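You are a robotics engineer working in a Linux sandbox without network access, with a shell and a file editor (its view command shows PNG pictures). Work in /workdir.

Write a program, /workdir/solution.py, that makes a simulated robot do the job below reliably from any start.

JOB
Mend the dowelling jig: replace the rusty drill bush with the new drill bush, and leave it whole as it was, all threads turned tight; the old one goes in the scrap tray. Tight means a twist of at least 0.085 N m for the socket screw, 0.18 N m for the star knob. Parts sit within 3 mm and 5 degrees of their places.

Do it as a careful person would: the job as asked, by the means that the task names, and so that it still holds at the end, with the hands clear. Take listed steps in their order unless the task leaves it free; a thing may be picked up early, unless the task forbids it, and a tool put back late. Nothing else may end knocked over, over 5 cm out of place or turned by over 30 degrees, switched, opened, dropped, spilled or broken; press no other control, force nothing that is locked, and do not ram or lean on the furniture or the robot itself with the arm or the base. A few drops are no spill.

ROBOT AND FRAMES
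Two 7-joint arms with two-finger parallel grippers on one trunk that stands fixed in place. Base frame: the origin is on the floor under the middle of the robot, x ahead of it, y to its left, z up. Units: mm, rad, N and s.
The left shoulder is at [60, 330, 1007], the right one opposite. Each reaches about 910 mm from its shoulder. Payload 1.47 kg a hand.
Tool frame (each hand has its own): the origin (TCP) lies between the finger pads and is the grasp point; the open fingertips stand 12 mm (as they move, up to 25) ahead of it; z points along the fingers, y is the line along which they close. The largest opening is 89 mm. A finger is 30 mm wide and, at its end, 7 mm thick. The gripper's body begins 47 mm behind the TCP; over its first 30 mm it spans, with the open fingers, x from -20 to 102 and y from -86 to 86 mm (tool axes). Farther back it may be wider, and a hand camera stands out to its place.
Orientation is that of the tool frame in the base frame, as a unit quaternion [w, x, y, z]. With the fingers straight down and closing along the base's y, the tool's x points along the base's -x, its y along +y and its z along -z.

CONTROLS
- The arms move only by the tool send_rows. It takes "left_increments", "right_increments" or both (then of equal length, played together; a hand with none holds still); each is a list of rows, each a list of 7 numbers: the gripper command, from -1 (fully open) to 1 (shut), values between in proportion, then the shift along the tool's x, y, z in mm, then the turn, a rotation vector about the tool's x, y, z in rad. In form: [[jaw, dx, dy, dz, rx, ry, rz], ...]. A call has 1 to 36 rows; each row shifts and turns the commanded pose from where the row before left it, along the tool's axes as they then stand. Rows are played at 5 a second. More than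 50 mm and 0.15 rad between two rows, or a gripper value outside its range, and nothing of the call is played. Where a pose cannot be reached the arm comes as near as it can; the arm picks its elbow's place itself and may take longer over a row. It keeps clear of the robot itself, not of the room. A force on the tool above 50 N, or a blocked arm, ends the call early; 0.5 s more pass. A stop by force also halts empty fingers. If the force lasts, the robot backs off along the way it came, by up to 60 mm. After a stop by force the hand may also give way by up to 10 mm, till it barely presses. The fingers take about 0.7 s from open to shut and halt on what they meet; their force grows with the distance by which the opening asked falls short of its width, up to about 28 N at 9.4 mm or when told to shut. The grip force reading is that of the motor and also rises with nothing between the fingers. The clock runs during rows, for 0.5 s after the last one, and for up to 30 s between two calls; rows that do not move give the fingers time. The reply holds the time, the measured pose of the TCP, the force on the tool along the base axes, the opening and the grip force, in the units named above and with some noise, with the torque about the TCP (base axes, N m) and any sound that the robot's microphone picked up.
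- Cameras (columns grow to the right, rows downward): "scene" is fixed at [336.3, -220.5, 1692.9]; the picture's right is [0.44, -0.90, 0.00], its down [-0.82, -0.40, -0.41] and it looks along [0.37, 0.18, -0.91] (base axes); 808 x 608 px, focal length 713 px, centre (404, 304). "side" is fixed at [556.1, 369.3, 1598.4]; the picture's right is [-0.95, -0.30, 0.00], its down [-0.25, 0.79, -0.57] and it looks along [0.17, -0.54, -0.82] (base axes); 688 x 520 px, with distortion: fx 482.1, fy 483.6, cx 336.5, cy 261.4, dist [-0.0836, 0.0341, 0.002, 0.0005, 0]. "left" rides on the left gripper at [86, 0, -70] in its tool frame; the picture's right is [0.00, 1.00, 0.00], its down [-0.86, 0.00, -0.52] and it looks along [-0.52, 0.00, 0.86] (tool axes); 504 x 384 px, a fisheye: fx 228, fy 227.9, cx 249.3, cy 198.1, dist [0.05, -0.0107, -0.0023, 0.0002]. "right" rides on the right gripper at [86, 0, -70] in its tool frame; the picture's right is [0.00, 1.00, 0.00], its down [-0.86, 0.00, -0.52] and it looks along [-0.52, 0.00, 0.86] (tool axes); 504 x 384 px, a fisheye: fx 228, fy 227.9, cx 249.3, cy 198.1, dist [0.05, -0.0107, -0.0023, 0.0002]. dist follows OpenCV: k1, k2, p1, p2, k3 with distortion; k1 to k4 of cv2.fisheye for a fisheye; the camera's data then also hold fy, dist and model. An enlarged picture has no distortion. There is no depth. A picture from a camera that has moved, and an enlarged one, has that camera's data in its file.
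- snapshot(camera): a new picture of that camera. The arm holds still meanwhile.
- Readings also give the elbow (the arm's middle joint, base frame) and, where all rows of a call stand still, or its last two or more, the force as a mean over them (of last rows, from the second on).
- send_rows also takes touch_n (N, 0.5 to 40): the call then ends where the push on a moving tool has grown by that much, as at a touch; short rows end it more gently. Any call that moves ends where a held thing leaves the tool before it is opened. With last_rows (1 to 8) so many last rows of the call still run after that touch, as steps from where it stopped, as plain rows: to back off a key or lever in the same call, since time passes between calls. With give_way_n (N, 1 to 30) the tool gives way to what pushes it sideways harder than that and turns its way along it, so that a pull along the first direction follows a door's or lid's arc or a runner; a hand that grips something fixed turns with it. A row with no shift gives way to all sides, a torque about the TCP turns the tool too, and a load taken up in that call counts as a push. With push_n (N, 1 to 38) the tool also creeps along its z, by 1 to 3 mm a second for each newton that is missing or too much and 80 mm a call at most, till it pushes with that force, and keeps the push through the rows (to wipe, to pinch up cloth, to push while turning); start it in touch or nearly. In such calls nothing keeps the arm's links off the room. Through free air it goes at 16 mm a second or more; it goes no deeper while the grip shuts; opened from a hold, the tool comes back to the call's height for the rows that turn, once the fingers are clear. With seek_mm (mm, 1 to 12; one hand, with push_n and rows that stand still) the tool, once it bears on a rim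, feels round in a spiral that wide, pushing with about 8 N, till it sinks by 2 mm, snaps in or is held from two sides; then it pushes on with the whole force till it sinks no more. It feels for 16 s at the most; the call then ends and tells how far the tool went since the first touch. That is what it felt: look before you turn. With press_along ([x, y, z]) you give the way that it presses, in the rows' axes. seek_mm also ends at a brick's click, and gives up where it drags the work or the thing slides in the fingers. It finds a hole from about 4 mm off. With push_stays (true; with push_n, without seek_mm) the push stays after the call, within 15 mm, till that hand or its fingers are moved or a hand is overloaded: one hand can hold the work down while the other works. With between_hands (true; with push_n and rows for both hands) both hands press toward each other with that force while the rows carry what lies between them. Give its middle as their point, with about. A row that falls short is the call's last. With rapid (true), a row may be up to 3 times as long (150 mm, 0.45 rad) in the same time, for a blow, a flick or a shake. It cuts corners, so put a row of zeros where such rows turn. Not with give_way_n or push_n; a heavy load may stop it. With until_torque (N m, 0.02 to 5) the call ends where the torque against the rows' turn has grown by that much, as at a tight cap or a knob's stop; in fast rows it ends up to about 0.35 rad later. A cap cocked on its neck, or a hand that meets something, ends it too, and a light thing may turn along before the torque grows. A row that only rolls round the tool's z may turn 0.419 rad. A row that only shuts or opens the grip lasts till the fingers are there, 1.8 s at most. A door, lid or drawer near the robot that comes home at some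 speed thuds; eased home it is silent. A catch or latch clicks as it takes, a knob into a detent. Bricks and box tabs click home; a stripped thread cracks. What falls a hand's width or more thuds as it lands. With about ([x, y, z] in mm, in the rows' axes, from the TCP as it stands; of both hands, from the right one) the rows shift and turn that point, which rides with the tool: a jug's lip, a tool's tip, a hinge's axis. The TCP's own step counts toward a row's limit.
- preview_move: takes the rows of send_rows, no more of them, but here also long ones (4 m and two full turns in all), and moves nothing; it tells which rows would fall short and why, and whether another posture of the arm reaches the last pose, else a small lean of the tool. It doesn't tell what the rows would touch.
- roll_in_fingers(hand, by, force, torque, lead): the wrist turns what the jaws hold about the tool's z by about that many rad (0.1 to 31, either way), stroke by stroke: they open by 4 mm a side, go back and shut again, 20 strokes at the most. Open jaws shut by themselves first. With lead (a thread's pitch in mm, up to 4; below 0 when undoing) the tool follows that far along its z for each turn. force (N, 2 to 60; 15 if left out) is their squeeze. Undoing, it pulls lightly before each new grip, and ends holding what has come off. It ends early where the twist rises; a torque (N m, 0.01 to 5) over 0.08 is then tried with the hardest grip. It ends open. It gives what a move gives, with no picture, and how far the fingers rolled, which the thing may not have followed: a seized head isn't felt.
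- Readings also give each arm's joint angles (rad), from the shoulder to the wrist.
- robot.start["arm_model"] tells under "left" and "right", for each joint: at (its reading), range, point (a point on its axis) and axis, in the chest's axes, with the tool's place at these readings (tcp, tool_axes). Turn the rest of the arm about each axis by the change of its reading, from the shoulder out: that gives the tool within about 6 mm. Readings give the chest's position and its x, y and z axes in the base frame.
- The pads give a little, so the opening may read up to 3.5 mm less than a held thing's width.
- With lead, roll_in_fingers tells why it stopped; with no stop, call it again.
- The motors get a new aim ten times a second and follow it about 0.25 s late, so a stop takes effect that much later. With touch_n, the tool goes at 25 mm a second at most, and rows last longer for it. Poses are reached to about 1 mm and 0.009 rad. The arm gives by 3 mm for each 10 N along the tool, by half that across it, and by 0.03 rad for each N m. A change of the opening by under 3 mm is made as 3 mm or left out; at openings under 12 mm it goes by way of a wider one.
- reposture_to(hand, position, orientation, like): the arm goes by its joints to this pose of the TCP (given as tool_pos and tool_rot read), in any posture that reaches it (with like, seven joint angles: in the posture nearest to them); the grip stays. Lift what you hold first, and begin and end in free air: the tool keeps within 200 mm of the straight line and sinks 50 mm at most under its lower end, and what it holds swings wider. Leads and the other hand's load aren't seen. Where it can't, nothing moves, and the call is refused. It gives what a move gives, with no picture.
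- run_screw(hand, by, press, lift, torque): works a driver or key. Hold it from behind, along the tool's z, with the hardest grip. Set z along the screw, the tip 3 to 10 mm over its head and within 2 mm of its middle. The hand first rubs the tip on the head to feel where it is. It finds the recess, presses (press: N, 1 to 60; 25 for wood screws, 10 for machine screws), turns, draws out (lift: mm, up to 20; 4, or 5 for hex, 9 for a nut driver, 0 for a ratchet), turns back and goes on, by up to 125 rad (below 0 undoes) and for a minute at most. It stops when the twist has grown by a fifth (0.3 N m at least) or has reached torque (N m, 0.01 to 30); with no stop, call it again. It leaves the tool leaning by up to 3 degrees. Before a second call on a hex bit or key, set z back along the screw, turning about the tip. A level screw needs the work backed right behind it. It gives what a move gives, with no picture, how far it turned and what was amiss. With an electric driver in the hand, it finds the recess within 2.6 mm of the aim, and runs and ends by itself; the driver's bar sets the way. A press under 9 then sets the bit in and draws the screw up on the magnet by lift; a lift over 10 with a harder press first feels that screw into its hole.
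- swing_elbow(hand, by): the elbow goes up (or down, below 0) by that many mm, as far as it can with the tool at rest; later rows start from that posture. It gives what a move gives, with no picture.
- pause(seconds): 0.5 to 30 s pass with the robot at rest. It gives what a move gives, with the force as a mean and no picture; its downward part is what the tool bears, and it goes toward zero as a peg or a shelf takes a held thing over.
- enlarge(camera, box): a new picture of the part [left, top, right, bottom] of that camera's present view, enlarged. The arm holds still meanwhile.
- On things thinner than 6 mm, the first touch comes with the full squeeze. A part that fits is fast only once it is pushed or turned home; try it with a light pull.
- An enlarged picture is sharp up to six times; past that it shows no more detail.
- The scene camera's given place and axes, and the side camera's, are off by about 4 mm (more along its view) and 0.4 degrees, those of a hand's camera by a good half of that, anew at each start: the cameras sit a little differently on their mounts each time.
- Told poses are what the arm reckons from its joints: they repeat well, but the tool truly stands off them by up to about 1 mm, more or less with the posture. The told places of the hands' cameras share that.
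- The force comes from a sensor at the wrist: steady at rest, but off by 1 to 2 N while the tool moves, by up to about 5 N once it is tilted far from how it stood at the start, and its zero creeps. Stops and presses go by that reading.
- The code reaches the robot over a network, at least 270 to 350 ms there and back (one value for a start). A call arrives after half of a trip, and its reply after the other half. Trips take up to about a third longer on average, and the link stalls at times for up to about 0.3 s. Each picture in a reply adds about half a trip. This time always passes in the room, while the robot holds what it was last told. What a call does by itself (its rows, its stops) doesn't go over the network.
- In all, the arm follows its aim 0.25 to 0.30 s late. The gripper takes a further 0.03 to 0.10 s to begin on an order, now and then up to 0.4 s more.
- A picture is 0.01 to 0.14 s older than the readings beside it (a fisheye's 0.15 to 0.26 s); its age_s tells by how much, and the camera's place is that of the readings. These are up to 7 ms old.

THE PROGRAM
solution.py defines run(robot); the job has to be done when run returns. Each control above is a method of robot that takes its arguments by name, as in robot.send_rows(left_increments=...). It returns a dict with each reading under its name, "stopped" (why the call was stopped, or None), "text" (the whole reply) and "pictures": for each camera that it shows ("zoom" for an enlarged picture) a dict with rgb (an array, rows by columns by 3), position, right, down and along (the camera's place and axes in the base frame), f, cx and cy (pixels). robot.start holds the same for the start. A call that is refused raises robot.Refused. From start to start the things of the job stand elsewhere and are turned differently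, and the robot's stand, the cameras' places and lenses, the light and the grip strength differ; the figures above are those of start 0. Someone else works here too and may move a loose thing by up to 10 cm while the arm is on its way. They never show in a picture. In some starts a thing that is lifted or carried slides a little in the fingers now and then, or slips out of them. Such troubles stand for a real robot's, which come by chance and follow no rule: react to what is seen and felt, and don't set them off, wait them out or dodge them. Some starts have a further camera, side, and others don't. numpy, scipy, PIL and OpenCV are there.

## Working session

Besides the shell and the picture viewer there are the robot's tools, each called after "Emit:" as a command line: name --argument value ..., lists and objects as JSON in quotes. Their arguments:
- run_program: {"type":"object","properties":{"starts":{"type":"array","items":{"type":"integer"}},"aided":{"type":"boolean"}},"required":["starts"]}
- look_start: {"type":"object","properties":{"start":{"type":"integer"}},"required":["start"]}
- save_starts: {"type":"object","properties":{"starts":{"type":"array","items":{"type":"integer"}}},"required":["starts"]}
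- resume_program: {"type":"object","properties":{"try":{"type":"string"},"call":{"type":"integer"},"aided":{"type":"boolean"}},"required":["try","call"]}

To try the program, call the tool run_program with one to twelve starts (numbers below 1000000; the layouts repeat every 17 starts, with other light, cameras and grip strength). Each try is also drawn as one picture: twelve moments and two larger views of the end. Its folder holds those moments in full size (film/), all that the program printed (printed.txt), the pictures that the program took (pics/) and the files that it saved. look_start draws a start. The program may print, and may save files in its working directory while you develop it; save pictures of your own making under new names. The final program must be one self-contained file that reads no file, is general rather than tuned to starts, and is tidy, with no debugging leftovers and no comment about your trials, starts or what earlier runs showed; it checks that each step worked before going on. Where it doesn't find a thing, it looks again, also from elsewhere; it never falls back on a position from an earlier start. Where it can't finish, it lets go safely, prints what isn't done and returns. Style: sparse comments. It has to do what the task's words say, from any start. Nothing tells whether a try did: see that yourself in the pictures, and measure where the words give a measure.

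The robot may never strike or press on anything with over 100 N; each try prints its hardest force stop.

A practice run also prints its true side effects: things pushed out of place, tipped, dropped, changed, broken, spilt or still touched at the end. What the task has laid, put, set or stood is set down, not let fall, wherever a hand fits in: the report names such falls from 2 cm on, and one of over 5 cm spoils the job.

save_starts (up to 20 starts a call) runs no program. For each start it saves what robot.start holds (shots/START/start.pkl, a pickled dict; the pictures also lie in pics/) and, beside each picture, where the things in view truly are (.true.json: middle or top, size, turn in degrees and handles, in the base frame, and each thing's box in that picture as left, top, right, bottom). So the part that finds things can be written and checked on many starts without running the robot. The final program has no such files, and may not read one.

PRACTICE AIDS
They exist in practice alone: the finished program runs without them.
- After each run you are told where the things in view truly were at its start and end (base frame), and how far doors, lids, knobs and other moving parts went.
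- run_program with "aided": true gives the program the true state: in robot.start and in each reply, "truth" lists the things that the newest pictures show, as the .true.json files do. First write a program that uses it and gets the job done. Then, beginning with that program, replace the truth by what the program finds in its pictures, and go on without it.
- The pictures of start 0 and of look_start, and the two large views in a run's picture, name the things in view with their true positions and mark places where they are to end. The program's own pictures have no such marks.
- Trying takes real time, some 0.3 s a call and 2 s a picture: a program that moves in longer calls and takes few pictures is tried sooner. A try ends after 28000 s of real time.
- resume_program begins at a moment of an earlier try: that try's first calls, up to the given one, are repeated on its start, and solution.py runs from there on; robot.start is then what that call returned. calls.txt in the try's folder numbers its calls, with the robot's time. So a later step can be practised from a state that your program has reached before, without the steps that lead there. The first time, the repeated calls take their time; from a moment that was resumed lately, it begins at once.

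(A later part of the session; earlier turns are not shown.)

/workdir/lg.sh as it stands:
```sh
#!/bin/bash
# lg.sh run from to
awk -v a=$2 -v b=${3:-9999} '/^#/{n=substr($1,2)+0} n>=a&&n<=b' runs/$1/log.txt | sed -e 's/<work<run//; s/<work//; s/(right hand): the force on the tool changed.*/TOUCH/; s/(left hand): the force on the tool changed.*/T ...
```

```bash
cd /workdir; W=200 ./lg.sh 032_start108 436 470 | grep -v settled | cut -c1-175; for r in 111 104; do grep -A1 "roll<tighten\|press<enter" runs/032_start$r/log.txt | head -8 | cut -c1-150; done
```

```text
#436 1069s r move<withdraw<snug x2 p[ 595.9 -215.4 836.1] tilt0.3 r -2.34 w15.1 F[0. 0.6 0.1] Tz-0.01 
>>> tighten the first screw
 plan hex key right w20 at [ 636. -450. 862.] slope 0 roll 1.36 -> [ 636. -450. 862.] slope 0 roll 1.36 0.1s
#437 1077s r travel<go<approach<take x34 p[ 636.8 -450.2 907.4] tilt0.3 r 1.36 w60.0 F[0. 0.5 0.4] Tz0.0 
#438 enlarge right [188, 143, 315, 271] measure<see<approach
 match[59] hex key 0.94 moved 4.3 c[ 632.6 -447.4 810. ] yaw 89.8 tilt 0.0
#439 1079s r move<approach<take<take_key x1 p[ 632.3 -447.2 894.9] tilt0.4 r 1.38 w40.0 F[0. 0.5 0.2] Tz0.0 
#440 1082s r feel<approach<take<take_key x9 {'touch_n': 4.0} p[ 632.4 -446.8 861.3] tilt0.0 r 1.37 w40.0 F[0. 0.5 0.3] Tz0.0 
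#441 1083s r shut<take<take_key<socket x1 p[ 632.8 -446.9 861.7] tilt0.2 r 1.37 w20.0 F[0.5 0.5 0.4] Tz0.01 
#442 1085s r draw_out<take<take_key<socket x3 {'touch_n': 5} p[ 632.2 -447. 872.6] tilt0.3 r 1.37 w20.0 F[ 1.9 0.4 -1.2] Tz0.0 
#443 1086s r draw_out<take<take_key<socket x3 {'touch_n': 5} p[ 632.5 -447. 884.4] tilt0.2 r 1.37 w20.0 F[ 0.1 0.5 -0.3] Tz0.0 
#444 1088s r draw_out<take<take_key<socket x3 {'touch_n': 5} p[ 632.5 -446.8 894.9] tilt0.2 r 1.37 w20.0 F[ 0.4 0.5 -0.8] Tz0.0 
#445 1089s r draw_out<take<take_key<socket x3 {'touch_n': 5} p[ 632.2 -447. 906.1] tilt0.0 r 1.37 w20.0 F[-0.2 0.4 -0.6] Tz-0.01 
#446 1104s r travel<go<aim<socket x32 {'touch_n': 8} p[ 670.7 -136.2 927.2] tilt0.2 r -1.94 w20.0 F[-0.1 0.4 -0.2] Tz0.0 
#447 enlarge right [123, 75, 285, 238] measure<see<aim
 match[60] jig 0.95 moved 0.6 c[ 630.4 -169.7 782.5] yaw -123.8 tilt 0.0
#448 enlarge right [225, 159, 276, 210] fit_tip<inspect<aim
 inspect[61] hex key 0.89 off [ 2.4 -0.54 107.68] moved [ 1.87 -0.83 -0.02] turn [ 0.5 1. -0. ] c[ 669.4 -135.3 875.3] yaw -51.5 tilt 1.2 tip 0.88
#449 1108s r travel<aim<socket<tighten x3 {'touch_n': 8} p[ 658.8 -123.5 917.5] tilt1.2 r -1.90 w20.0 F[ 0. 0.4 -0.2] Tz0.0 
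#450 1109s r feel<aim<socket<tighten x1 {'touch_n': 4.0} p[ 659.1 -123.2 914.7] tilt1.2 r -1.91 w20.0 F[ 0. 0.4 -0.2] Tz0.0 
#451 enlarge right [225, 133, 276, 184] refine<socket<tighten
 refine[62] socket screw True 0.97 moved [ 0.19 -0.15 0. ] c[ 654. -116.9 786. ] yaw -123.8 tilt 0.0
#452 1111s r settle<hover<socket<tighten x1 p[ 658.5 -114.6 910.1] tilt1.2 r -1.90 w20.0 F[ 0. 0.3 -0.3] Tz0.0 
 twist -0.000 load [ 0. -0.1 -0.1] depth -3.39 miss [-1.04 4.52]
#453 enlarge right [224, 149, 275, 200] settle<hover<socket<tighten
#454 1114s r touch<socket<tighten x10 {'touch_n': 2} p[ 658.1 -114.6 906.6] tilt1.2 r -1.90 w20.0 F[0. 0.5 0.7] Tz0.0 row 7 TOUCH
 twist 0.000 load [0. 0.2 1. ] depth 0.11 miss [-0.71 4.21]
#455 1115s r socket<tighten x2 p[ 658.9 -114.6 909.6] tilt1.2 r -1.90 w20.0 F[ 0. 0.4 -0.3] Tz0.0 
#456 enlarge right [225, 158, 275, 208] fit_tip<inspect<socket
 inspect[63] hex key 0.90 off [ 2.54 -0.48 107.57] moved [ 0.14 0.06 -0. ] turn [-0. 0.1 0. ] c[ 658.3 -114.3 857.9] yaw -51.1 tilt 0.3 tip 0.93
#457 1118s r settle<hover<enter<socket x1 p[ 654.4 -116. 909.5] tilt1.2 r -1.90 w20.0 F[-0.3 0.2 0.2] Tz0.0 
 twist -0.000 load [-0.3 -0.2 0.5] depth -2.90 miss [0.6 0.51]
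#458 enlarge right [224, 149, 275, 200] settle<hover<enter<socket
#459 1119s r settle<hover<enter<socket x1 p[ 654.5 -116.8 909.5] tilt1.1 r -1.90 w20.0 F[-0.2 1. -0.1] Tz0.0 
 twist 0.000 load [-0.2 0.6 0.2] depth -2.90 miss [ 0.11 -0.01]
#460 enlarge right [224, 149, 275, 200] settle<hover<enter<socket
#461 1121s r settle<hover<enter<socket x1 p[ 655.1 -117.1 909.4] tilt0.8 r -1.90 w20.0 F[-1.8 1.6 0.7] Tz0.0 
 twist 0.001 load [-1.8 1.2 1. ] depth -2.81 miss [ 0.21 -0.31]
#462 1122s r touch<enter<socket<tighten x9 {'touch_n': 2} p[ 654.7 -117.1 909.5] tilt0.9 r -1.90 w20.0 F[-0.4 1.6 0.4] Tz0.01 row 3 TOUCH
 twist 0.011 load [ 1.4 0. -0.3] depth -2.90 miss [ 0.25 -0.03]
#463 1126s r roll<enter<socket<tighten x13 {'push_n': 4, 'until_torque': 0.04} p[ 655.2 -116.6 908.9] tilt1.2 r -0.74 w20.0 F[-1.3 2.7 3.8] Tz0.0 
 twist 0.001 load [0.5 1.1 3.1] depth -2.30 miss [1.05 0.35]
#464 1128s r roll<enter<socket<tighten x8 p[ 654.9 -116.9 906.7] tilt0.8 r -1.79 w20.0 F[-3.1 2.3 0.8] Tz-0.09 
 twist -0.089 load [-1.3 0.7 0.1] depth -0.11 miss [ 0.57 -0.19]
#465 enlarge right [224, 149, 275, 200] settle<hover<enter<socket
#466 1130s r settle<hover<enter<socket x1 p[ 653.7 -116.9 906.8] tilt1.3 r -1.79 w20.0 F[-1.3 2.9 -2.3] Tz-0.05 
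 twist -0.050 load [ 0.5 1.3 -3. ] depth -0.20 miss [0.5 0.18]
#467 enlarge right [224, 149, 275, 200] settle<hover<enter<socket
#468 1132s r settle<hover<enter<socket x1 p[ 654.4 -118.1 908.2] tilt1.5 r -1.79 w20.0 F[-0.6 1. -6.1] Tz-0.08 
 twist -0.081 load [ 1.2 -0.6 -6.8] depth -1.60 miss [-1.4 0.16]
#469 enlarge right [224, 149, 275, 200] settle<hover<enter<socket
#470 1133s r settle<hover<enter<socket x1 p[ 654.3 -116.5 908.9] tilt1.9 r -1.78 w20.0 F[-1.1 -1.3 -6.1] Tz-0.04 
 twist -0.040 load [ 0.7 -2.9 -6.8] depth -2.30 miss [-0.83 0.38]
#460 1118s r press<enter<socket<tighten x5 {'push_n': 6} p[ 599.6 -128.7  903.5] tilt1.2 r -1.32 w20.0 F[-1.2  0.5  5.2] Tz-0.01 
        twist 0.010 load [-1.4 -0.5  5. ] depth 3.40 miss [-0.51  0.45]
#461 1119s r roll<tighten<tighten<work x3  p[ 599.5 -128.7  903.5] tilt1.1 r -1.13 w20.0 F[-1.3 -0.2  5.4] Tz0.09 
        twist 0.111 load [-1.5 -1.2  5.2] depth 3.40 miss [-0.19  0.36]
#462 1120s r roll<tighten<tighten<work x1  p[ 599.7 -128.3  903.5] tilt1.2 r -1.09 w20.0 F[-1.9 -0.1  6. ] Tz0.29 
        twist 0.311 load [-2.1 -1.1  5.8] depth 3.40 miss [0.12 0.7 ]
--
#483 1155s r press<enter<socket<tighten x5 {'push_n': 6} p[ 590.7 -241.2  903.8] tilt1.6 r -1.31 w20.0 F[-0.9  0.4  5.1] Tz-0.01 
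#428 1077s r press<enter<socket<tighten x5 {'push_n': 6} p[ 652.2 -173.9  909.2] tilt0.9 r -1.25 w20.0 F[-1.4 -0.4  5.1] Tz-0.04 
        twist -0.009 load [-1.2 -0.7  5.3] depth 3.71 miss [-0.62 -0.11]
#429 1079s r roll<tighten<tighten<work x3  p[ 651.9 -174.4  909.2] tilt0.6 r -1.04 w20.0 F[-2.6 -1.4  6.9] Tz0.22 
        twist 0.251 load [-2.4 -1.7  7.1] depth 3.72 miss [-0.68 -0.33]
--
#452 1113s r press<enter<socket<tighten x5 {'push_n': 6} p[ 739.1 -248.   909.3] tilt0.9 r -1.60 w20.0 F[-1.2 -0.6  5.3] Tz-0.03 
        twist 0.011 load [-0.9 -0.8  5.6] depth 3.60 miss [-1.18 -0.02]
#453 1115s r roll<tighten<tighten<work x3  p[ 738.8 -248.8  909.3] tilt0.6 r -1.41 w20.0 F[-0.9 -0.5  4.2] Tz0.06 
```

```bash
cd /workdir && wc -l src/* && cat src/g_job.py
```

```text
   275 src/a_geometry.py
   184 src/b_vision.py
   151 src/c_world.py
   256 src/d_arm.py
   180 src/e_bench.py
   514 src/f_hands.py
   737 src/g_job.py
  2297 total


# ---------------------------------------------------------------- threads

class Turner:
    """The hand, turning something about an axis through a point of the tool; threads have a pitch of 1 mm."""

    def __init__(self, arm, about, axis=UP):
        self.arm, self.about, self.axis = arm, about, axis
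        self.tare()

    def tare(self):
        self.idle = self.arm.force, self.arm.torque

    @property
    def load(self):
        return self.arm.force - self.idle[0]

    @property
    def twist(self):
        """The twist that resists a clockwise turn, in N m."""
        lever = self.arm.pose[:3, :3] @ self.about / 1000
        return (self.arm.torque - self.idle[1] - np.cross(lever, self.load)) @ -self.arm.pose[:3, :3] @ self.axis

    def roll(self, angle, most, lead=1.0, **options):
        """Gives the angle that was turned, and whether the twist stopped it."""
        arm, first = self.arm, self.arm.turn
        stopped = arm.send(arm.roll_rows(angle, self.about, lead * angle / (2 * PI), most, self.axis), **options)
        return arm.turn - first, bool(stopped)

    def tighten(self, torque):
        """Turn on in small steps until the twist, read at rest, is reached; gives whether it was."""
        for _ in range(40):
            lack = torque - self.twist
            if lack <= 0:
                return True
            step = min(np.clip(1.5 * lack, 0.03, 0.25), self.arm.ROLL + 0.1 - self.arm.turn)
            if step < 0.02:
                break
            self.roll(step, 0.08)
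        return False

    def give_way(self, rate):
        """Move with a load from the side, by so many mm for each newton."""
        self.arm.send(self.arm.shift_rows((self.load * [rate, rate, 0]).clip(-1.5, 1.5)))


class Thread(Turner):
    """A knob or screw between the fingers, turned stroke by stroke."""

    def __init__(self, arm, part, grip):
        super().__init__(arm, carry(inv(arm.pose), part.pose[:3, 3]) * [1, 0, 0] * (grip.point[0] != 0))
        self.part, self.grip = part, grip
        self.centre = np.append(part.pose[:2, 3], (part.pose @ grip.tool(0))[2, 3])
        # An off-centre grip keeps the fingers clear of the next bush over this much roll.
        free = 2.0 if grip.point[0] else 2 * PI
        self.ends = {way: np.clip(arm.turn + way * free, -arm.ROLL, arm.ROLL) for way in (-1, 1)}

    def regrip(self, way):
        arm = self.arm
        back = self.ends[-way] - arm.turn
        if self.part.period:
            back = self.part.period * np.trunc(back / self.part.period)
        arm.set_jaw(self.grip.opening)
        drop = arm.pose[2, 3] - self.centre[2]
        if arm.send(arm.rest_rows() + arm.roll_rows(back, self.about, drop) + arm.rest_rows(2)):
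            raise Trouble(f'the fingers met something beside the {self.part.name}')
        self.tare()
        here = carry(arm.pose, self.about)
        miss, tilt = self.centre - here, np.cross(UP, arm.pose[:3, 2])
        if norm(miss) > 0.9 or norm(tilt) > 0.015:
            arm.follow([twist(0.8 * miss, tilt, here) @ arm.pose])
        arm.shut(self.part, self.grip)

    def stroke(self, way, most=0.4, **options):
        """Turn as far as the wrist goes; gives the turns made and whether the twist stopped it."""
        part = self.part
        angle, stopped = self.roll(self.ends[way] - self.arm.turn, most, 'push_n' not in options, **options)
        if self.arm.width < self.grip.width - 4:
            raise Trouble(f'the fingers slid off the {part.name}')
        if part.seated:
            height = (part.offset - part.seat[1])[2, 3]
            rise = np.clip(height - angle / (2 * PI), 0, part.travel if part.period else THREAD) - height
            part.offset = raised(part.offset, rise) @ frame(yaw=-angle * (part.period > 0))
        return abs(angle) / (2 * PI), stopped

    def is_free(self):
        """Try with a light pull; the thread's very end lets go only under some load."""
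        arm, low, pulled = self.arm, self.arm.pose[2, 3], 0
        for rise, load in ((1, -1.4), (3.5, -2.7)):
            arm.send(arm.shift_rows(3 * UP, 2) + arm.rest_rows(2))
            free, pulled = self.load[2] > load and arm.pose[2, 3] > low + rise, pulled + 3
            if free or self.load[2] < -4:
                break
        arm.send(arm.shift_rows((0.5 * free - pulled) * UP, 2))
        return free


class Socket(Turner):
    """The held key over a screw's socket, turned stroke by stroke."""
    OFFSETS = [(0, 0), (0.7, 0), (-0.7, 0), (0, 0.7), (0, -0.7), (1.4, 0), (-1.4, 0)]
    PLAY = 0.26         # of the key in the socket, in rad

    def __init__(self, arm, head):
        super().__init__(arm, arm.held.offset[:3, 3], -arm.held.offset[:3, 2])
        self.head, self.way = np.array(head), 1

    @property
    def depth(self):
        return self.head[2] - carry(self.arm.pose, self.about)[2]

    @property
    def inside(self):
        return 2.4 < self.depth < 5.3

    def hover(self, offset=(0, 0)):
        arm, key = self.arm, self.arm.held
        goal = frame(self.head + 2.5 * UP, yaw_of(key.pose)) @ inv(key.offset)
        arm.settle(goal @ frame((*offset, 0)), self.about)
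        self.tare()

    def touch(self):
        """Lower the tip until it bears; gives whether it does."""
        way = 6 - self.depth
        return bool(self.arm.send(self.arm.shift_rows(-way * UP, int(way) + 1), touch_n=2))

    def enter(self, way):
        """Set the key in, with the wrist free to turn that way."""
        arm = self.arm
        for offset in self.OFFSETS:
            self.leave()
            back = PI / 3 * np.trunc((-way * (arm.ROLL - 0.3) - arm.turn) * 3 / PI)
            if back:
                self.roll(back, 0.145, 0)
            self.hover(offset)
            self.touch()
            self.way = way
            for _ in range(3):
                if not self.inside and self.roll(1.15 * way, 0.09, 0, push_n=4, until_torque=0.04)[1]:
                    self.roll(-0.5 * way * self.PLAY, 0.04, 0, push_n=4)
                if self.depth < 0.8:
                    break
            if self.inside:
                return arm.press(6)
        raise Trouble('the key does not find the socket')

    def leave(self):
        """Take the load off the key and draw it out; it binds while it bears on a flank."""
        arm = self.arm
        if self.depth > -1:
            arm.press()
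        for turn in (-0.55, 0.2, -0.4, 0.6, -0.2):
            way = self.depth + 2.5
            if way < 1.5:
                return
            if self.depth > 2:
                self.roll(turn * self.way * self.PLAY, 0.08, 0)
                self.give_way(0.3)
            arm.send(arm.shift_rows(way * UP, int(way) + 1) + arm.rest_rows(2), touch_n=3)
            if self.load[2] < -2:
                self.touch()
        raise Trouble('the key binds in the socket')


# ---------------------------------------------------------------- the job

class Job(Handler):
    SCREW_TORQUE, KNOB_TORQUE = 0.14, 0.26

    def __init__(self, robot):
        super().__init__(robot)
        self.old = self.home = None
        self.turned = {part: 0.0 for part in (self.knob, *self.screws)}
        self.seized, self.freed = set(), set()

    def unfold(self):
        for arm in (self.left, self.right):
            arm.unfold(self.parking(arm))
        self.survey()

    def sight(self, arm, part):
        """Learn how a hand's camera sits, from three sides of a still part."""
        views, poses, tools = [], [], []
        self.find(part)
        way = (part.pose[:3, 3] - arm.shoulder) * [1, 1, 0]
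        spot = arm.shoulder + unit(way) * np.clip(norm(way), 480, 670)
        for roll in (-2.1, 0.0, 2.1):
            self.go(arm, arm.posed((*spot[:2], MAT + 146), roll), 89)
            view = self.zoom(arm, self.around(carry(part.pose, self.figure(part).skin), 20), part)
            rating, T = self.match(view, part, part.pose, 20, 0.15, LEVEL)
            if rating < SURE:
                part.lost = True
                raise Trouble(f'the {part.name} is not where it was')
            views, poses, tools = views + [view], poses + [T], tools + [arm.pose]
        T, mend = calibrate(views, tools, self.figure(part), poses)
        if min(view.score(self.figure(part), T) for view in views) < SURE:
            raise Trouble(f'the views of the {part.name} do not agree')
        arm.mend, bias = frame((0, 0, T[2, 3] - MAT)) @ mend @ arm.mend, arm.bias
        arm.learn_mount()
        part.pose = frame(bias - arm.bias) @ raised(T, MAT - T[2, 3])

    def align(self):
        """Learn the right hand's camera on the jig, and the fixed cameras from it."""
        body = self.body
        self.sight(self.right, body)
        self.leave()
        for camera in self.fixed:
            view = self.zoom(camera, self.around(carry(body.pose, body.shape.skin), 45), body)
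            rating, T = self.match(view, body, body.pose, 24, 0.04)
            if rating > SURE:
                self.fixed[camera] = body.pose @ inv(T) @ self.fixed[camera]
        self.place_board(self.locate_board()[0])
        self.home = body.pose

    def find(self, part):
        before = self.body.pose if self.body.lost and self.home is not None else None
        super().find(part)
        if before is not None:
            self.home = self.body.pose @ inv(before) @ self.home

    def level(self):
        """Learn the right hand's true height by a touch on the knob."""
        arm = self.right
        self.arrange()
        self.go(arm, arm.posed(carry(self.knob.pose, (0, 0, 90))), 89)
        self.see(arm, self.body)
        goal = arm.posed(carry(self.knob.pose, (0, 0, 22 + tip_ahead(14))))
        arm.set_jaw(14)
        arm.move(raised(goal, 8), 15)
        if arm.feel(raised(goal, -7), 1.5, 2.5) < 1:
            raise Trouble('the knob was not felt')
        error = goal[2, 3] - arm.pose[2, 3]
        arm.sag, arm.mend = arm.sag + error, frame((0, 0, error)) @ arm.mend
        arm.move(raised(arm.pose, 12))

    def leeway(self, T):
        """By how much the jig, at this pose, lies within the right hand's reach and clear of the key."""
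        points = carry(T, [(*at, 0) for at in (*SCREW_SEATS, STUD)])[:, :2]
        reach = norm(points - self.right.shoulder[:2], axis=1)
        handle = carry(self.block.pose, [(0, y, 0) for y in (-30, 0, 30)])[:, :2]
        return min(692 - reach.max(), reach.min() - 480, norm(points[:, None] - handle, axis=2).min() - 108)

    def slid(self, move):
        """The jig's pose after a move (x, y, turn)."""
        return twist((*move[:2], 0), move[2] * UP, self.body.pose[:3, 3]) @ self.body.pose

    def move_to(self, T):
        return np.array([*(T - self.body.pose)[:2, 3], wrap(yaw_of(T) - yaw_of(self.body.pose))])

    def drag(self, moves, gap):
        """Slide the jig by one of the moves, given as (cost, move), whose way is clear."""
        body = self.body

        def choose():
            relief = self.relief(body)
            room, foot = relief.room(MAT), body.shape.skin[body.shape.skin[:, 2] < 1]

            def free(move):
                return room[relief.cells(carry(self.slid(move), foot))].min()
            now = free(np.zeros(3))
            goals = ((cost, self.slid(move)) for cost, move in moves()
                     if all(free(move * k) >= min(gap, now + 2 * k * gap - 1) for k in np.linspace(1, 0.125, 8)))
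            return self.plan(body, list(islice(goals, 40)), [self.right, self.left])
        plan = self.take(body, choose)
        arm, move = plan.arm, self.move_to(plan.goal)
        route = [raised(self.slid(move * k), 0.6) @ inv(body.offset)
                 for k in spread(0, 1, 5 / norm(move * [1, 1, 100]))[1:]]
        blocked = False
        while route and not blocked and arm.send(arm.rows_through(route) + arm.rest_rows(3), touch_n=13):
            blocked = norm(arm.force - arm.idle) > 8
            route = route[np.argmin([apart(T, arm.pose) for T in route]) + 1:]
        self.let_go(arm)
        self.see(arm, body)
        if blocked:
            self.leave()
            self.follow_board()
            raise Trouble('the jig does not slide freely')

    def arrange(self):
        """Have the jig where the right hand can work on it."""
        def moves():
            moves = grid(spread(-140, 140, 10), spread(-140, 140, 10), spread(-0.4, 0.4, 0.2))
            for cost, move in sorted(zip(norm(moves * [1, 1, 80], axis=1) / 5, moves), key=lambda f: f[0]):
                if self.leeway(self.slid(move)) > 10:
                    yield cost, move
        self.find(self.body)
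        if self.leeway(self.body.pose) < 0:
            self.drag(moves, 10)

    def return_jig(self):
        self.find(self.body)
        if norm(self.move_to(self.home) * [1, 1, 100]) > 25:
            self.drag(lambda: ((3 * i, self.move_to(self.home) * (1 - i / 10)) for i in range(7)), 3)

    def thread(self, part, way):
        """Bring the fingers round a knob or screw of the jig."""
        self.arrange()
        roll = -2.4 * way if part.period else 0.0
        plan = self.approach(part, lambda: self.plan(part, [(0, part.pose)], [self.right], roll=roll))
        return Thread(self.right, part, plan.grip)

    def undo(self, part):
        """Turn a knob or screw until a pull finds it free; the fingers stay shut on it."""
        thread, again = self.thread(part, -1), part in self.freed
        for _ in range(3 if again else 15):
            thread.regrip(-1)
            self.turned[part] += thread.stroke(-1)[0]
            if self.turned[part] > 4.5 and thread.is_free():
                break
        else:
            if not again:
                self.seized.add(part)
                raise Trouble(f'the {part.name} does not come free')
        part.undone = True
        return thread

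    def remove_knob(self):
        arm, knob = self.right, self.knob
        self.find(knob)
        if knob.seated and not knob.undone:
            thread = self.undo(knob)
            rise = np.clip(arm.pose[2, 3] - thread.centre[2], 0, 2)
            height = (self.body.pose @ knob.seat[1])[2, 3] + knob.travel + rise / 2
            knob.pose = frame((*arm.pose[:2, 3], height), yaw_of(arm.pose))
            arm.hold(knob, thread.grip)
            self.draw_out(arm, 11)
            self.see(arm, self.body)
            self.set_aside(arm)
        self.fetch(knob)

    def lift_off(self, part):
        self.find(part)
        if part.seated:
            self.arrange()
        self.fetch(part)

    def free_screws(self):
        for screw in self.screws:
            if screw in self.seized:
                self.crack(screw)
            if not screw.undone:
                self.return_key()
                thread = self.undo(screw)
                self.freed.add(screw)
                self.right.release(thread.grip.opening)
< truncated lines 355-394 >
...s for yaw in np.arange(24) * PI / 12]
            return self.plan(old, sorted(goals, key=lambda f: f[0]), [self.right], LEANS)
        self.find(tray)
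        if self.scrapped():
            return
        if old.seated:
            self.arrange()
        elif choose() is None:
            self.fetch(old)
        plan = self.take(old, choose)
        arm, place = plan.arm, inv(tray.pose) @ plan.goal
        self.go(arm, raised(plan.goal @ inv(old.offset), 24))
        self.see(arm, tray)
        self.put(arm, tray.pose @ place)
        self.see(arm, old)
        if not self.scrapped():
            raise Trouble('the rusty bush is not in the tray')

    def seats(self, part):
        """(cost, pose) of a part in its seat; the key may go in askew, to be taken anew from there."""
        parent, offset = part.seat
        yaws = [(0, yaw) for yaw in np.arange(24) * PI / 12]
        if part.period > 2:
            yaws = [(0, 0)] + [(10, PI)] * (part.period < 4) + [(30, yaw) for _, yaw in yaws if part is self.key]
        return [(cost, parent.pose @ offset @ frame(yaw=yaw)) for cost, yaw in yaws]

    def bring(self, part, leans=LEANS, roll=0.0):
        """Take a part so that it can be put in its seat."""
        def choose():
            return self.plan(part, self.seats(part), [self.right], leans, roll)
        for _ in range(3):
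            if choose():
                break
            self.shift(part, choose)
        return self.take(part, choose).goal

    def aim(self, arm, parent, place, height, short=0.0):
        """Look at the held part and at what takes it, then bring it to a height over its place there."""
        def tool(height):
            return raised(parent.pose @ place, height) @ inv(arm.held.offset)
        hover = tool(height + 12)
        steps = ((-70, 0, 0), (0, 60, 0), (0, -60, 0), (0, 0, 0)) if arm.held is self.plate else ((-25, 0, 0), (0, 0, 0))
        looks = [frame(hover[:3, :3] @ step * [1, 1, 0]) @ hover for step in steps]
        looks = [self.clear_over(arm, T) for T in looks]
        self.go(arm, next((T for T in looks if arm.spare(T) > 8), looks[-1]))
        self.see(arm, parent)
        self.inspect(arm)
        goal = tool(height) @ frame((-short, 0, 0))
        self.travel(arm, self.clear_over(arm, goal))
        arm.settle(raised(goal, (arm.pose - goal)[2, 3]), arm.held.offset[:3, 3], 0.7)
        if arm.feel(goal, 3) > 2:
            raise Trouble(f'the {arm.held.name} met something over its place')
        return tool

    def insert(self, arm, goal, short=0.0):
        """Slide the held part into its seat, to so much short of home."""
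        part, parent = arm.held, arm.held.seat[0]
        place = inv(parent.pose) @ goal
        for _ in range(3):
            tool = self.aim(arm, parent, place, part.travel + 3)
            height = part.travel + 3
            for dx, dy in ((0, 0), (1, 0), (-1, 0), (0, 1), (0, -1)):
                arm.settle(tool(height) @ frame((dx, dy, 0)), part.offset[:3, 3])
                way = arm.pose[2, 3] - tool(short - 3)[2, 3]
                arm.send(arm.shift_rows(-way * UP, int(way / 2.5) + 1), touch_n=4 if short else 8)
                if arm.pose[2, 3] < tool(short + 3)[2, 3]:
                    return
                height = arm.pose[2, 3] - tool(0)[2, 3] + 2
                arm.move(tool(height))
            arm.move(tool(part.travel + 10), 6)
        raise Trouble(f'the {part.name} does not go in')

    def seat(self, arm, goal, short=0.0):
        part, parent = arm.held, arm.held.seat[0]
        place = inv(parent.pose) @ goal
        self.insert(arm, goal, short)
        self.let_go(arm, parent)
        part.offset = raised(place, short)

    def check_seated(self, part):
        """Look from above whether a part sits in its place."""
        arm, expected = self.right, part.pose
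        for roll in (arm.turn, 0.0, 2.0):
            _, T = self.lookout(expected[:3, 3], max(MAT + 140, expected[2, 3] + part.shape.skin[:, 2].max() + 50),
                                [arm], roll)
            if T is None:
                continue
            self.go(arm, T, 89)
            self.see(arm, part)
            expected = part.pose
            if part is self.key or self.refine(arm, part) and apart(part.pose, expected) < 3 + (part in self.screws):
                part.pose = expected
                return
            part.pose = expected
        part.attach(None)
        part.lost = True
        raise Trouble(f'the {part.name} is not in its place')

    def install(self, part, short=0.0):
        self.find(part)
        if not part.at_home(short):
            self.arrange()
            self.seat(self.right, self.bring(part), short)
        part.offset = raised(part.seat[1], short)
        self.check_seated(part)

    def start_screws(self):
        """Run both screws most of the way down; one alone would lever the plate up."""
        for screw in self.screws:
            if screw.undone:
                self.install(screw, THREAD)
                thread, turns = self.thread(screw, 1), 0.0
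                for _ in range(12):
                    thread.regrip(1)
                    turned = thread.stroke(1, until_torque=0.05)[0]
                    if turns or not thread.is_free():
                        turns += turned
                        thread.centre[2] -= turned
                    if turns > 4:
                        break
                self.right.release(thread.grip.opening)
                self.withdraw(self.right, screw)
                if turns < 3:
                    raise Trouble('a screw does not run down')
                screw.undone = False

    def snug(self, screw, back=0.0):
        """Turn a screw with the fingers until it bears on the plate, then back by an angle."""
        thread = self.thread(screw, 1)
        thread.centre[2] -= max((screw.offset - screw.seat[1])[2, 3] - 0.4, 0)
        for _ in range(6):
            thread.regrip(1)
            if thread.stroke(1, 0.2, until_torque=0.04)[1]:
                thread.roll(0.1, 0.05)
                if thread.twist > 0.03:
                    break
        if back:
            thread.regrip(-1)
            thread.roll(-back, 0.4)
        screw.offset = screw.seat[1]
        self.right.release(thread.grip.opening)
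        self.withdraw(self.right, screw)

    def take_key(self):
        arm, key = self.right, self.key
        if arm.held is not key:
            self.return_key()
            self.take(key, lambda: self.plan(key, [(0, key.pose)], [arm]))

    def gauge_key(self, arm, goal):
        """Learn how far the key has slid in the fingers, by a touch on the top of its block."""
        key = self.key

        def tool(height):
            return raised(goal, key.travel + height) @ inv(key.offset) @ frame((0, 11, 0))
        self.go(arm, tool(18))
        self.inspect(arm)
        arm.move(tool(18))
        longer = arm.feel(tool(-8), 2, 2) - 8
        key.pose = raised(key.pose, -longer)
        arm.move(raised(arm.pose, 12))

    def return_key(self):
        arm, key = self.right, self.key
        for _ in range(4):
            self.find(key)
            if key.at_home():
                return
            if arm.held is key:
                goal = self.best_goal(arm, arm.held_grip, inv(key.offset), self.seats(key), self.relief())[1]
            else:
                goal = self.bring(key, LEANS[LEANS < 0.01])     # its tip is to be on the camera's side
            if goal is None:
                self.set_aside(arm)
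            else:
                self.gauge_key(arm, goal)
                self.seat(arm, goal)
                self.check_seated(key)
        raise Trouble('the key is not back in its block')

    def socket(self, screw, way):
        """Set the key in a screw, with the wrist free to turn that way."""
        arm, key = self.right, self.key
        if not arm.held:
            self.arrange()
        self.take_key()
        yaw = yaw_of(arm.posed(screw.pose[:3, 3] + 130 * UP, -1.9 * way) @ key.offset)
        self.aim(arm, self.body, inv(self.body.pose) @ frame(carry(screw.pose, (0, 0, 26)), yaw), 8, 8)
        if not self.refine(arm, screw):
            raise Trouble('the head of a screw is not seen')
        head = carry(screw.pose, (0, 0, 26))
        # The head's rim tells how far the tip stands out, and with that where the camera has it.
        socket = Socket(arm, head)
        socket.hover((0, 4.2))
        if not socket.touch() or socket.depth > 3:
            raise Trouble('the key does not touch the head')
        key.pose = raised(key.pose, socket.depth)
        arm.send(arm.shift_rows(3.5 * UP, 2))
        self.inspect(arm)
        socket = Socket(arm, head)
        socket.enter(way)
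        return socket

    def crack(self, screw):
        """Loosen with the key a screw that the fingers could not turn."""
        socket = self.socket(screw, -1)
        socket.arm.press(12)        # or the jig would turn along
        socket.roll(-1.5, 0.09, until_torque=0.25)
        socket.leave()
        self.seized.discard(screw)
        self.turned[screw] = 0.5

    def tighten(self, screw):
        for _ in range(4):
            socket = self.socket(screw, 1)
            tight = socket.tighten(self.SCREW_TORQUE)
            socket.leave()
            if tight:
                return
        raise Trouble('a screw does not get tight')

    def start_knob(self):
        """Set the knob on the stud and turn it until a pull finds it held."""
        arm, knob = self.right, self.knob
        self.remove_knob()
        self.arrange()
        goal = self.bring(knob, (0.0,), -2.5)
        for _ in range(4):
            idle = arm.force, arm.torque
            self.insert(arm, goal, knob.travel)
            thread = Thread(arm, knob, arm.held_grip)
            thread.idle = idle
            thread.stroke(1, push_n=3, until_torque=0.1)
            arm.press()
            if not thread.is_free():
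                arm.forget(self.body)
                knob.pose = frame(carry(self.body.pose @ knob.seat[1], 6 * UP), yaw_of(knob.pose))
                knob.undone = False
                return thread
            arm.move(raised(arm.pose, 6))
        raise Trouble('the knob does not take the thread')

    def fit_knob(self):
        arm, knob = self.right, self.knob
        self.find(knob)
        thread = self.thread(knob, 1) if knob.seated and not knob.undone else self.start_knob()
        thread.centre[2] = (self.body.pose @ knob.seat[1] @ thread.grip.tool(0))[2, 3] + 1
        for _ in range(14):
            thread.regrip(1)
            if thread.stroke(1, until_torque=0.08)[1]:
                if arm.turn > 1.5:
                    thread.regrip(1)
                arm.press(14)       # or the jig would turn along
                thread.give_way(0.16)
                tight = thread.tighten(self.KNOB_TORQUE)
                arm.press()
                if tight:
                    break
        else:
            raise Trouble('the knob does not get tight')
        knob.pose = frame((self.body.pose @ knob.seat[1])[:3, 3], yaw_of(arm.pose))
        arm.release(thread.grip.opening)
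        self.withdraw(arm, knob)
        self.check_seated(knob)

    def recover(self):
        """Empty both hands and lift them clear."""
        for arm in (self.right, self.left):
            part = arm.held
            if part is self.body:
                self.let_go(arm)
            elif part:
                self.draw_out(arm, (self.clear_over(arm, arm.pose) - arm.pose)[2, 3])
                self.inspect(arm)
                self.find(self.body)
                if part is self.key:
                    self.return_key()
                else:
                    self.set_aside(arm)
            elif arm.pose[2, 3] < self.SAFE:
                arm.release(arm.width + 6 * (arm.jaw > 0.99))
                arm.move(raised(arm.pose, 40), 10)

    def unload(self):
        """Set down, right where it is, whatever a hand still holds."""
        for arm in (self.right, self.left):
            part = arm.held
            if part:
                arm.feel(raised(arm.pose, BENCH - arm.pose[2, 3]), 4)
                self.let_go(arm, lost=True)

    def steps(self):
        first, second = self.screws
        return [('look over the bench', self.unfold),
                ('measure the jig', self.align),
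                ('measure the left of the board', lambda: self.sight(self.left, self.holder)),
                ('find the new bush', lambda: self.search(self.new)),
                ('feel the height of the jig', self.level),
                ('fetch the new bush', lambda: self.fetch(self.new)),
                ('take the knob off', self.remove_knob),
                ('take the stop bar off', lambda: self.lift_off(self.bar)),
                ('undo the screws', self.free_screws),
                ('take the keeper plate off', self.remove_plate),
                ('tell the rusty bush', self.pick_rusty),
                ('scrap the rusty bush', self.scrap),
                ('fit the new bush', lambda: self.install(self.new)),
                ('fit the keeper plate', lambda: self.install(self.plate)),
                ('run the screws down', self.start_screws),
                ('level the plate', lambda: self.snug(second, 2.8)),
                ('turn the first screw home', lambda: self.snug(first)),
                ('turn the second screw home', lambda: self.snug(second)),
                ('tighten the first screw', lambda: self.tighten(first)),
                ('tighten the second screw', lambda: self.tighten(second)),
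                ('put the key back', self.return_key),
                ('fit the stop bar', lambda: self.install(self.bar)),
                ('fit and tighten the knob', self.fit_knob),
                ('slide the jig back', self.return_jig),
                ('see that the rusty bush is in the tray', self.scrap),
                ('take the hands away', self.leave)]

    @staticmethod
    def attempt(step, tries, mend=lambda why: None):
        for _ in range(tries):
            try:
                step()
                return True
            except Trouble as why:
                print(f'  {why}')
                mend(why)
        return False

    def make_safe(self, why):
        if not self.attempt(self.recover, 3):
            self.attempt(self.unload, 2)

    def mend(self, why):
        self.make_safe(why)
        if isinstance(why, Cramped):
            self.attempt(lambda: self.make_room(why.part), 1, self.make_safe)

    def work(self):
        steps = self.steps()
        for i, (name, step) in enumerate(steps):
            print(name)
            if not self.attempt(step, 8, self.mend):
                print('Not done: ' + ', '.join(name for name, _ in steps[i:]) + '.')
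                self.attempt(self.leave, 1)
                return
        print('The jig is mended.')


def run(robot):
    Job(robot).work()
```

```bash
cd /workdir && cat src/d_arm.py && cat build.sh && ls
```

```text
# ---------------------------------------------------------------- the arms

class Trouble(Exception):
    """A step did not work; it may be tried again."""


class Stuck(Trouble):
    """A part would not come out."""


class Cramped(Trouble):
    """No grasp fits a part where it lies."""

    def __init__(self, part):
        super().__init__(f'there is no way to take the {part.name}')
        self.part = part


class Link:
    """The robot, and its newest readings."""

    def __init__(self, robot):
        self.robot, self.readings = robot, robot.start

    def call(self, control, **arguments):
        try:
            reply = getattr(self.robot, control)(**arguments)
        except self.robot.Refused as why:
            raise Trouble(f'{control} was refused: {why}')
        if 'left_tool_pos' in reply:
            self.readings = reply
        return reply

    def enlarge(self, camera, whole, points):
        """An enlarged picture that holds the points; whole is a plain picture with the camera's data."""
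        pixels = pixels_of(whole, points)
        size = np.array(whole['rgb'].shape[1::-1])
        half = np.minimum(max(np.ptp(pixels, axis=0).max() / 2, size[0] / 20), size / 2)
        middle = np.clip((pixels.min(0) + pixels.max(0)) / 2, half, size - half)
        box = [int(v) for v in (*(middle - half), *(middle + half))]
        return self.call('enlarge', camera=camera, box=box)['pictures']['zoom']


class Arm:
    WRIST, CRANK, LENGTH = 247, 76, 648     # TCP to wrist, the wrist's offset, wrist to shoulder at most
    ROLL = 2.8                              # usable travel of the last joint, either way

    def __init__(self, link, name):
        self.link, self.name, self.side = link, name, 1 if name == 'right' else -1
        start = link.readings
        self.shoulder = np.add(start['chest position'], start['arm_model'][name]['point'][0])
        self.whole = start['pictures'][name]
        self.sag, self.mend, self.sighted = 0.0, np.eye(4), False
        self.sightings, self.steady = [], (None, None)
        self.mount, self.bias = inv(self.told) @ camera_pose(self.whole), np.zeros(3)
        self.jaw = 1 - 2 * self.width / 89
        self.held = self.held_grip = self.held_width = None
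        self.idle = self.force

    def read(self, what):
        return self.link.readings[f'{self.name}_{what}']

    @property
    def told(self):
        T = frame(self.read('tool_pos'))
        T[:3, :3] = Rotation.from_quat(np.roll(self.read('tool_rot'), -1)).as_matrix()
        return T

    @property
    def pose(self):
        """The tool's pose; a picture tells it more finely than a reading does."""
        readings, T = self.steady
        return raised(T if readings is self.link.readings else self.told, self.sag)

    @property
    def width(self):
        return self.read('gripper_width')

    @property
    def force(self):
        return np.array(self.link.readings.get(f'{self.name}_mean force', self.read('wrist_force')))

    @property
    def torque(self):
        return np.array(self.read('torque'))

    @property
    def turn(self):
        return self.roll(self.pose)

    def outward(self, pos, z):
        way = (pos - self.WRIST * z - self.shoulder) * [1, 1, 0]
        return unit(way - (way @ z) * z)

    def spare(self, T):
        """How much farther the arm could stretch at a pose."""
        pos, z = T[:3, 3], T[:3, 2]
        return self.LENGTH - norm(pos - self.WRIST * z - self.CRANK * self.outward(pos, z) - self.shoulder)

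    def strain(self, T):
        return 0.05 * max(40 - self.spare(T), 0)

    def roll(self, T):
        """The turn of the hand from camera outward: about what the last joint has to give."""
        out = self.outward(T[:3, 3], T[:3, 2])
        return np.arctan2(-out @ T[:3, 1], out @ T[:3, 0])

    def posed(self, pos, roll=0.0, z=-UP):
        out = self.outward(np.asarray(pos, float), z)
        return axes(out, np.cross(z, out), z, pos) @ frame(yaw=roll)

    def reaches(self, T, rise=0.0):
        return abs(self.roll(T)) < 2.6 and 10 < min(self.spare(T), self.spare(raised(T, rise))) < 290

    def between(self, start, goal, step, turn):
        """Poses from start to goal; the hand rolls the way that the last joint can go."""
        first, last = self.roll(start), self.roll(goal)
        if abs(first) > 2:
            joint = self.side * self.read('joint angles')[6]
            first = joint + wrap(first - joint)
        if abs(last) > 2.7:
            last = first + wrap(last - first)
        swing = abs(last - first) + 1.1 * norm(goal[:3, 2] - start[:3, 2]) + apart(start, goal) / 450
        n = int(max(apart(start, goal) / step, swing / turn)) + 1
        mixed = (start + (goal - start) * i / n for i in range(1, n + 1))
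        return [self.posed(T[:3, 3], first + (last - first) * (i + 1) / n, unit(T[:3, 2]))
                for i, T in enumerate(mixed)]

    def rows_through(self, poses, start=None):
        rows, here = [], self.pose if start is None else start
        for T in poses:
            step = inv(here) @ T
            n = int(max(norm(step[:3, 3]) / 48, norm(rotvec(step)) / 0.148)) + 1
            part = twist([0, 0, 0], rotvec(step) / n, np.zeros(3))[:3, :3]
            shift = step[:3, 3] / n
            for _ in range(n):
                rows.append([self.jaw, *shift, *rotvec(step) / n])
                shift = part.T @ shift
            here = T
        return rows

    def rest_rows(self, n=1):
        return [[self.jaw, 0, 0, 0, 0, 0, 0]] * n

    def shift_rows(self, shift, n=1):
        return [[self.jaw, *(self.pose[:3, :3].T @ shift / n), 0, 0, 0]] * n

    def roll_rows(self, angle, about, ahead=0.0, most=0.4, axis=UP):
        """Rows that roll the hand about an axis through a point of the tool."""
        n = int(max(abs(angle) / most, np.hypot(angle * norm(np.cross(about, axis)), ahead) / 1.85)) + 1
        turn = axis * angle / n
        return [[self.jaw, *twist(axis * ahead / n, turn, about)[:3, 3], *turn]] * n

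    def send(self, rows, **options):
        """Play rows; gives why they were stopped, if they were."""
        stopped = None
        for i in range(0, len(rows), 36):
            options[f'{self.name}_increments'] = np.array(rows[i:i + 36], float).tolist()
            stopped = self.link.call('send_rows', **options)['stopped']
            if stopped:
                break
        self.check_hold(stopped)
        return stopped

    def check_hold(self, stopped):
        part = self.held
        if part and ('left the tool' in (stopped or '') or self.width < self.held_width - 4):
            self.forget()
            part.lost = True
            raise Trouble(f'the {part.name} left the fingers')

    def arrive(self, stopped, goal):
        if stopped or apart(self.pose, goal) > 8 or norm(rotvec(inv(self.pose) @ goal)) > 0.06:
            raise Trouble(f'the {self.name} arm did not get there ({stopped})')

    def follow(self, poses):
        self.arrive(self.send(self.rows_through(poses)), poses[-1])

    def move(self, goal, step=30.0):
        self.follow(self.between(self.pose, goal, step, 0.14))

    def feel(self, goal, step=2.0, force=4.0):
        """Go to a near pose until something is touched; gives the distance that was left."""
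        self.send(self.rows_through(self.between(self.pose, goal, step, 0.05)), touch_n=force)
        return self.pose[2, 3] - goal[2, 3]

    def settle(self, goal, point=(0, 0, 0), within=0.5):
        """Correct the pose until a point of the tool stands where the goal has it."""
        for _ in range(3):
            if within < 0.6 and self.steady[0] is not self.link.readings:
                self.picture(carry(self.pose, [point]))
            miss = carry(goal, point) - carry(self.pose, point)
            turn = rotvec(goal @ inv(self.pose))
            if norm(miss[:2]) < within and abs(miss[2]) < 1 and norm(turn) < 0.012:
                return
            miss -= 0.2 * unit(miss)
            self.follow([twist(miss, turn * (norm(turn) > 0.008), carry(self.pose, point)) @ self.pose])

    def press(self, force=1):
        """Come to push with a force, which then stays."""
        self.send(self.rest_rows(5), push_n=force)

    def set_jaw(self, width):
        self.jaw = float(np.clip(1 - 2 * width / 89, -1, 1))

    def shut(self, part, grip):
        self.jaw = 1.0
        self.send(self.rest_rows())
        if not -3.5 < self.width - grip.width < 4.5:
            raise Trouble(f'the fingers closed to {self.width} mm on the {part.name}')

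    def hold(self, part, grip):
        """Take the part to be in the fingers, which have centred it."""
        self.held, self.held_grip, self.held_width = part, grip, self.width
        part.attach(self)
        part.offset = frame((0, -carry(part.offset, grip.point)[1], 0)) @ part.offset

    def forget(self, parent=None):
        if self.held:
            self.held.attach(parent)
        self.held = None

    def release(self, opening, parent=None):
        self.forget(parent)
        self.set_jaw(opening)
        self.send(self.rest_rows())

    def unfold(self, goal):
        """Go to a pose in free air, in the posture with the elbow straight up."""
        way = goal[:3, 3] - self.shoulder
        like = [self.side * np.arctan2(way[1], way[0]), 0.4, 0, 1.5, 0, 1.2, self.side * self.roll(goal)]
        self.link.call('reposture_to', hand=self.name, position=(goal[:3, 3] - self.sag * UP).tolist(),
                       orientation=np.roll(Rotation.from_matrix(goal[:3, :3]).as_quat(), 1).tolist(),
                       like=[float(q) for q in like])

    def learn_mount(self):
        """Split the camera's told poses into a mount that rides on the tool and a bias that does not."""
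        tools, lenses = np.swapaxes(self.sightings, 0, 1)
        A = np.vstack([np.hstack([T[:3, :3], np.eye(3)[:, :2]]) for T in tools])
        *at, dx, dy = np.linalg.lstsq(A, (lenses - tools)[:, :3, 3].ravel(), rcond=None)[0]
        turn = Rotation.from_matrix((inv(tools) @ lenses)[:, :3, :3]).mean().as_rotvec()
        self.mount, self.bias, self.sighted = twist(at, turn, np.zeros(3)), np.array([dx, dy, 0]), True

    def picture(self, points):
        """An enlarged picture from the hand's camera that holds the points."""
        lens = self.pose @ self.mend @ self.mount
        whole = dict(self.whole, **dict(zip(('right', 'down', 'along', 'position'), lens[:3].T)))
        picture = self.link.enlarge(self.name, whole, points)
        self.sightings.append((self.told, camera_pose(picture)))
        if self.sighted:
            self.learn_mount()
        self.steady = self.link.readings, frame(-self.bias) @ camera_pose(picture) @ inv(self.mount)
        fingers = Shape().add(finger_shape(round(self.width), 0.7), self.pose, False)
        return View(picture, self.pose @ self.mend @ self.mount, fingers)
#!/bin/bash
# build.sh [dev [tweakfile]]
cd /workdir
cat src/[a-g]_*.py > solution.py
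if [ "$1" = dev ]; then cat dev/hook.py >> solution.py; [ -n "$2" ] && cat "$2" >> solution.py; fi
python3 -m py_compile solution.py && wc -l solution.py
__pycache__
build.sh
dev
dims.py
ed.py
fing.py
lay.py
lg.sh
lt.sh
m.png
m0.png
m1.png
m2.png
mends.pkl
mock.py
mont.py
ms.py
pics
res.py
runs
shots
show.py
solution.py
src
src_020
src_024
src_026
src_031
st.py
start0
t1.py
t10.py
t11.py
t12.py
t13.py
t14.py
t15.py
t16.py
t17.py
t18.py
t19.py
t2.py
t20.py
t21.py
t22.py
t23.py
t3.py
t4.py
t5.py
t6.py
t7.py
t8.py
t9.py
tight.py
vt.py
vv.py
```

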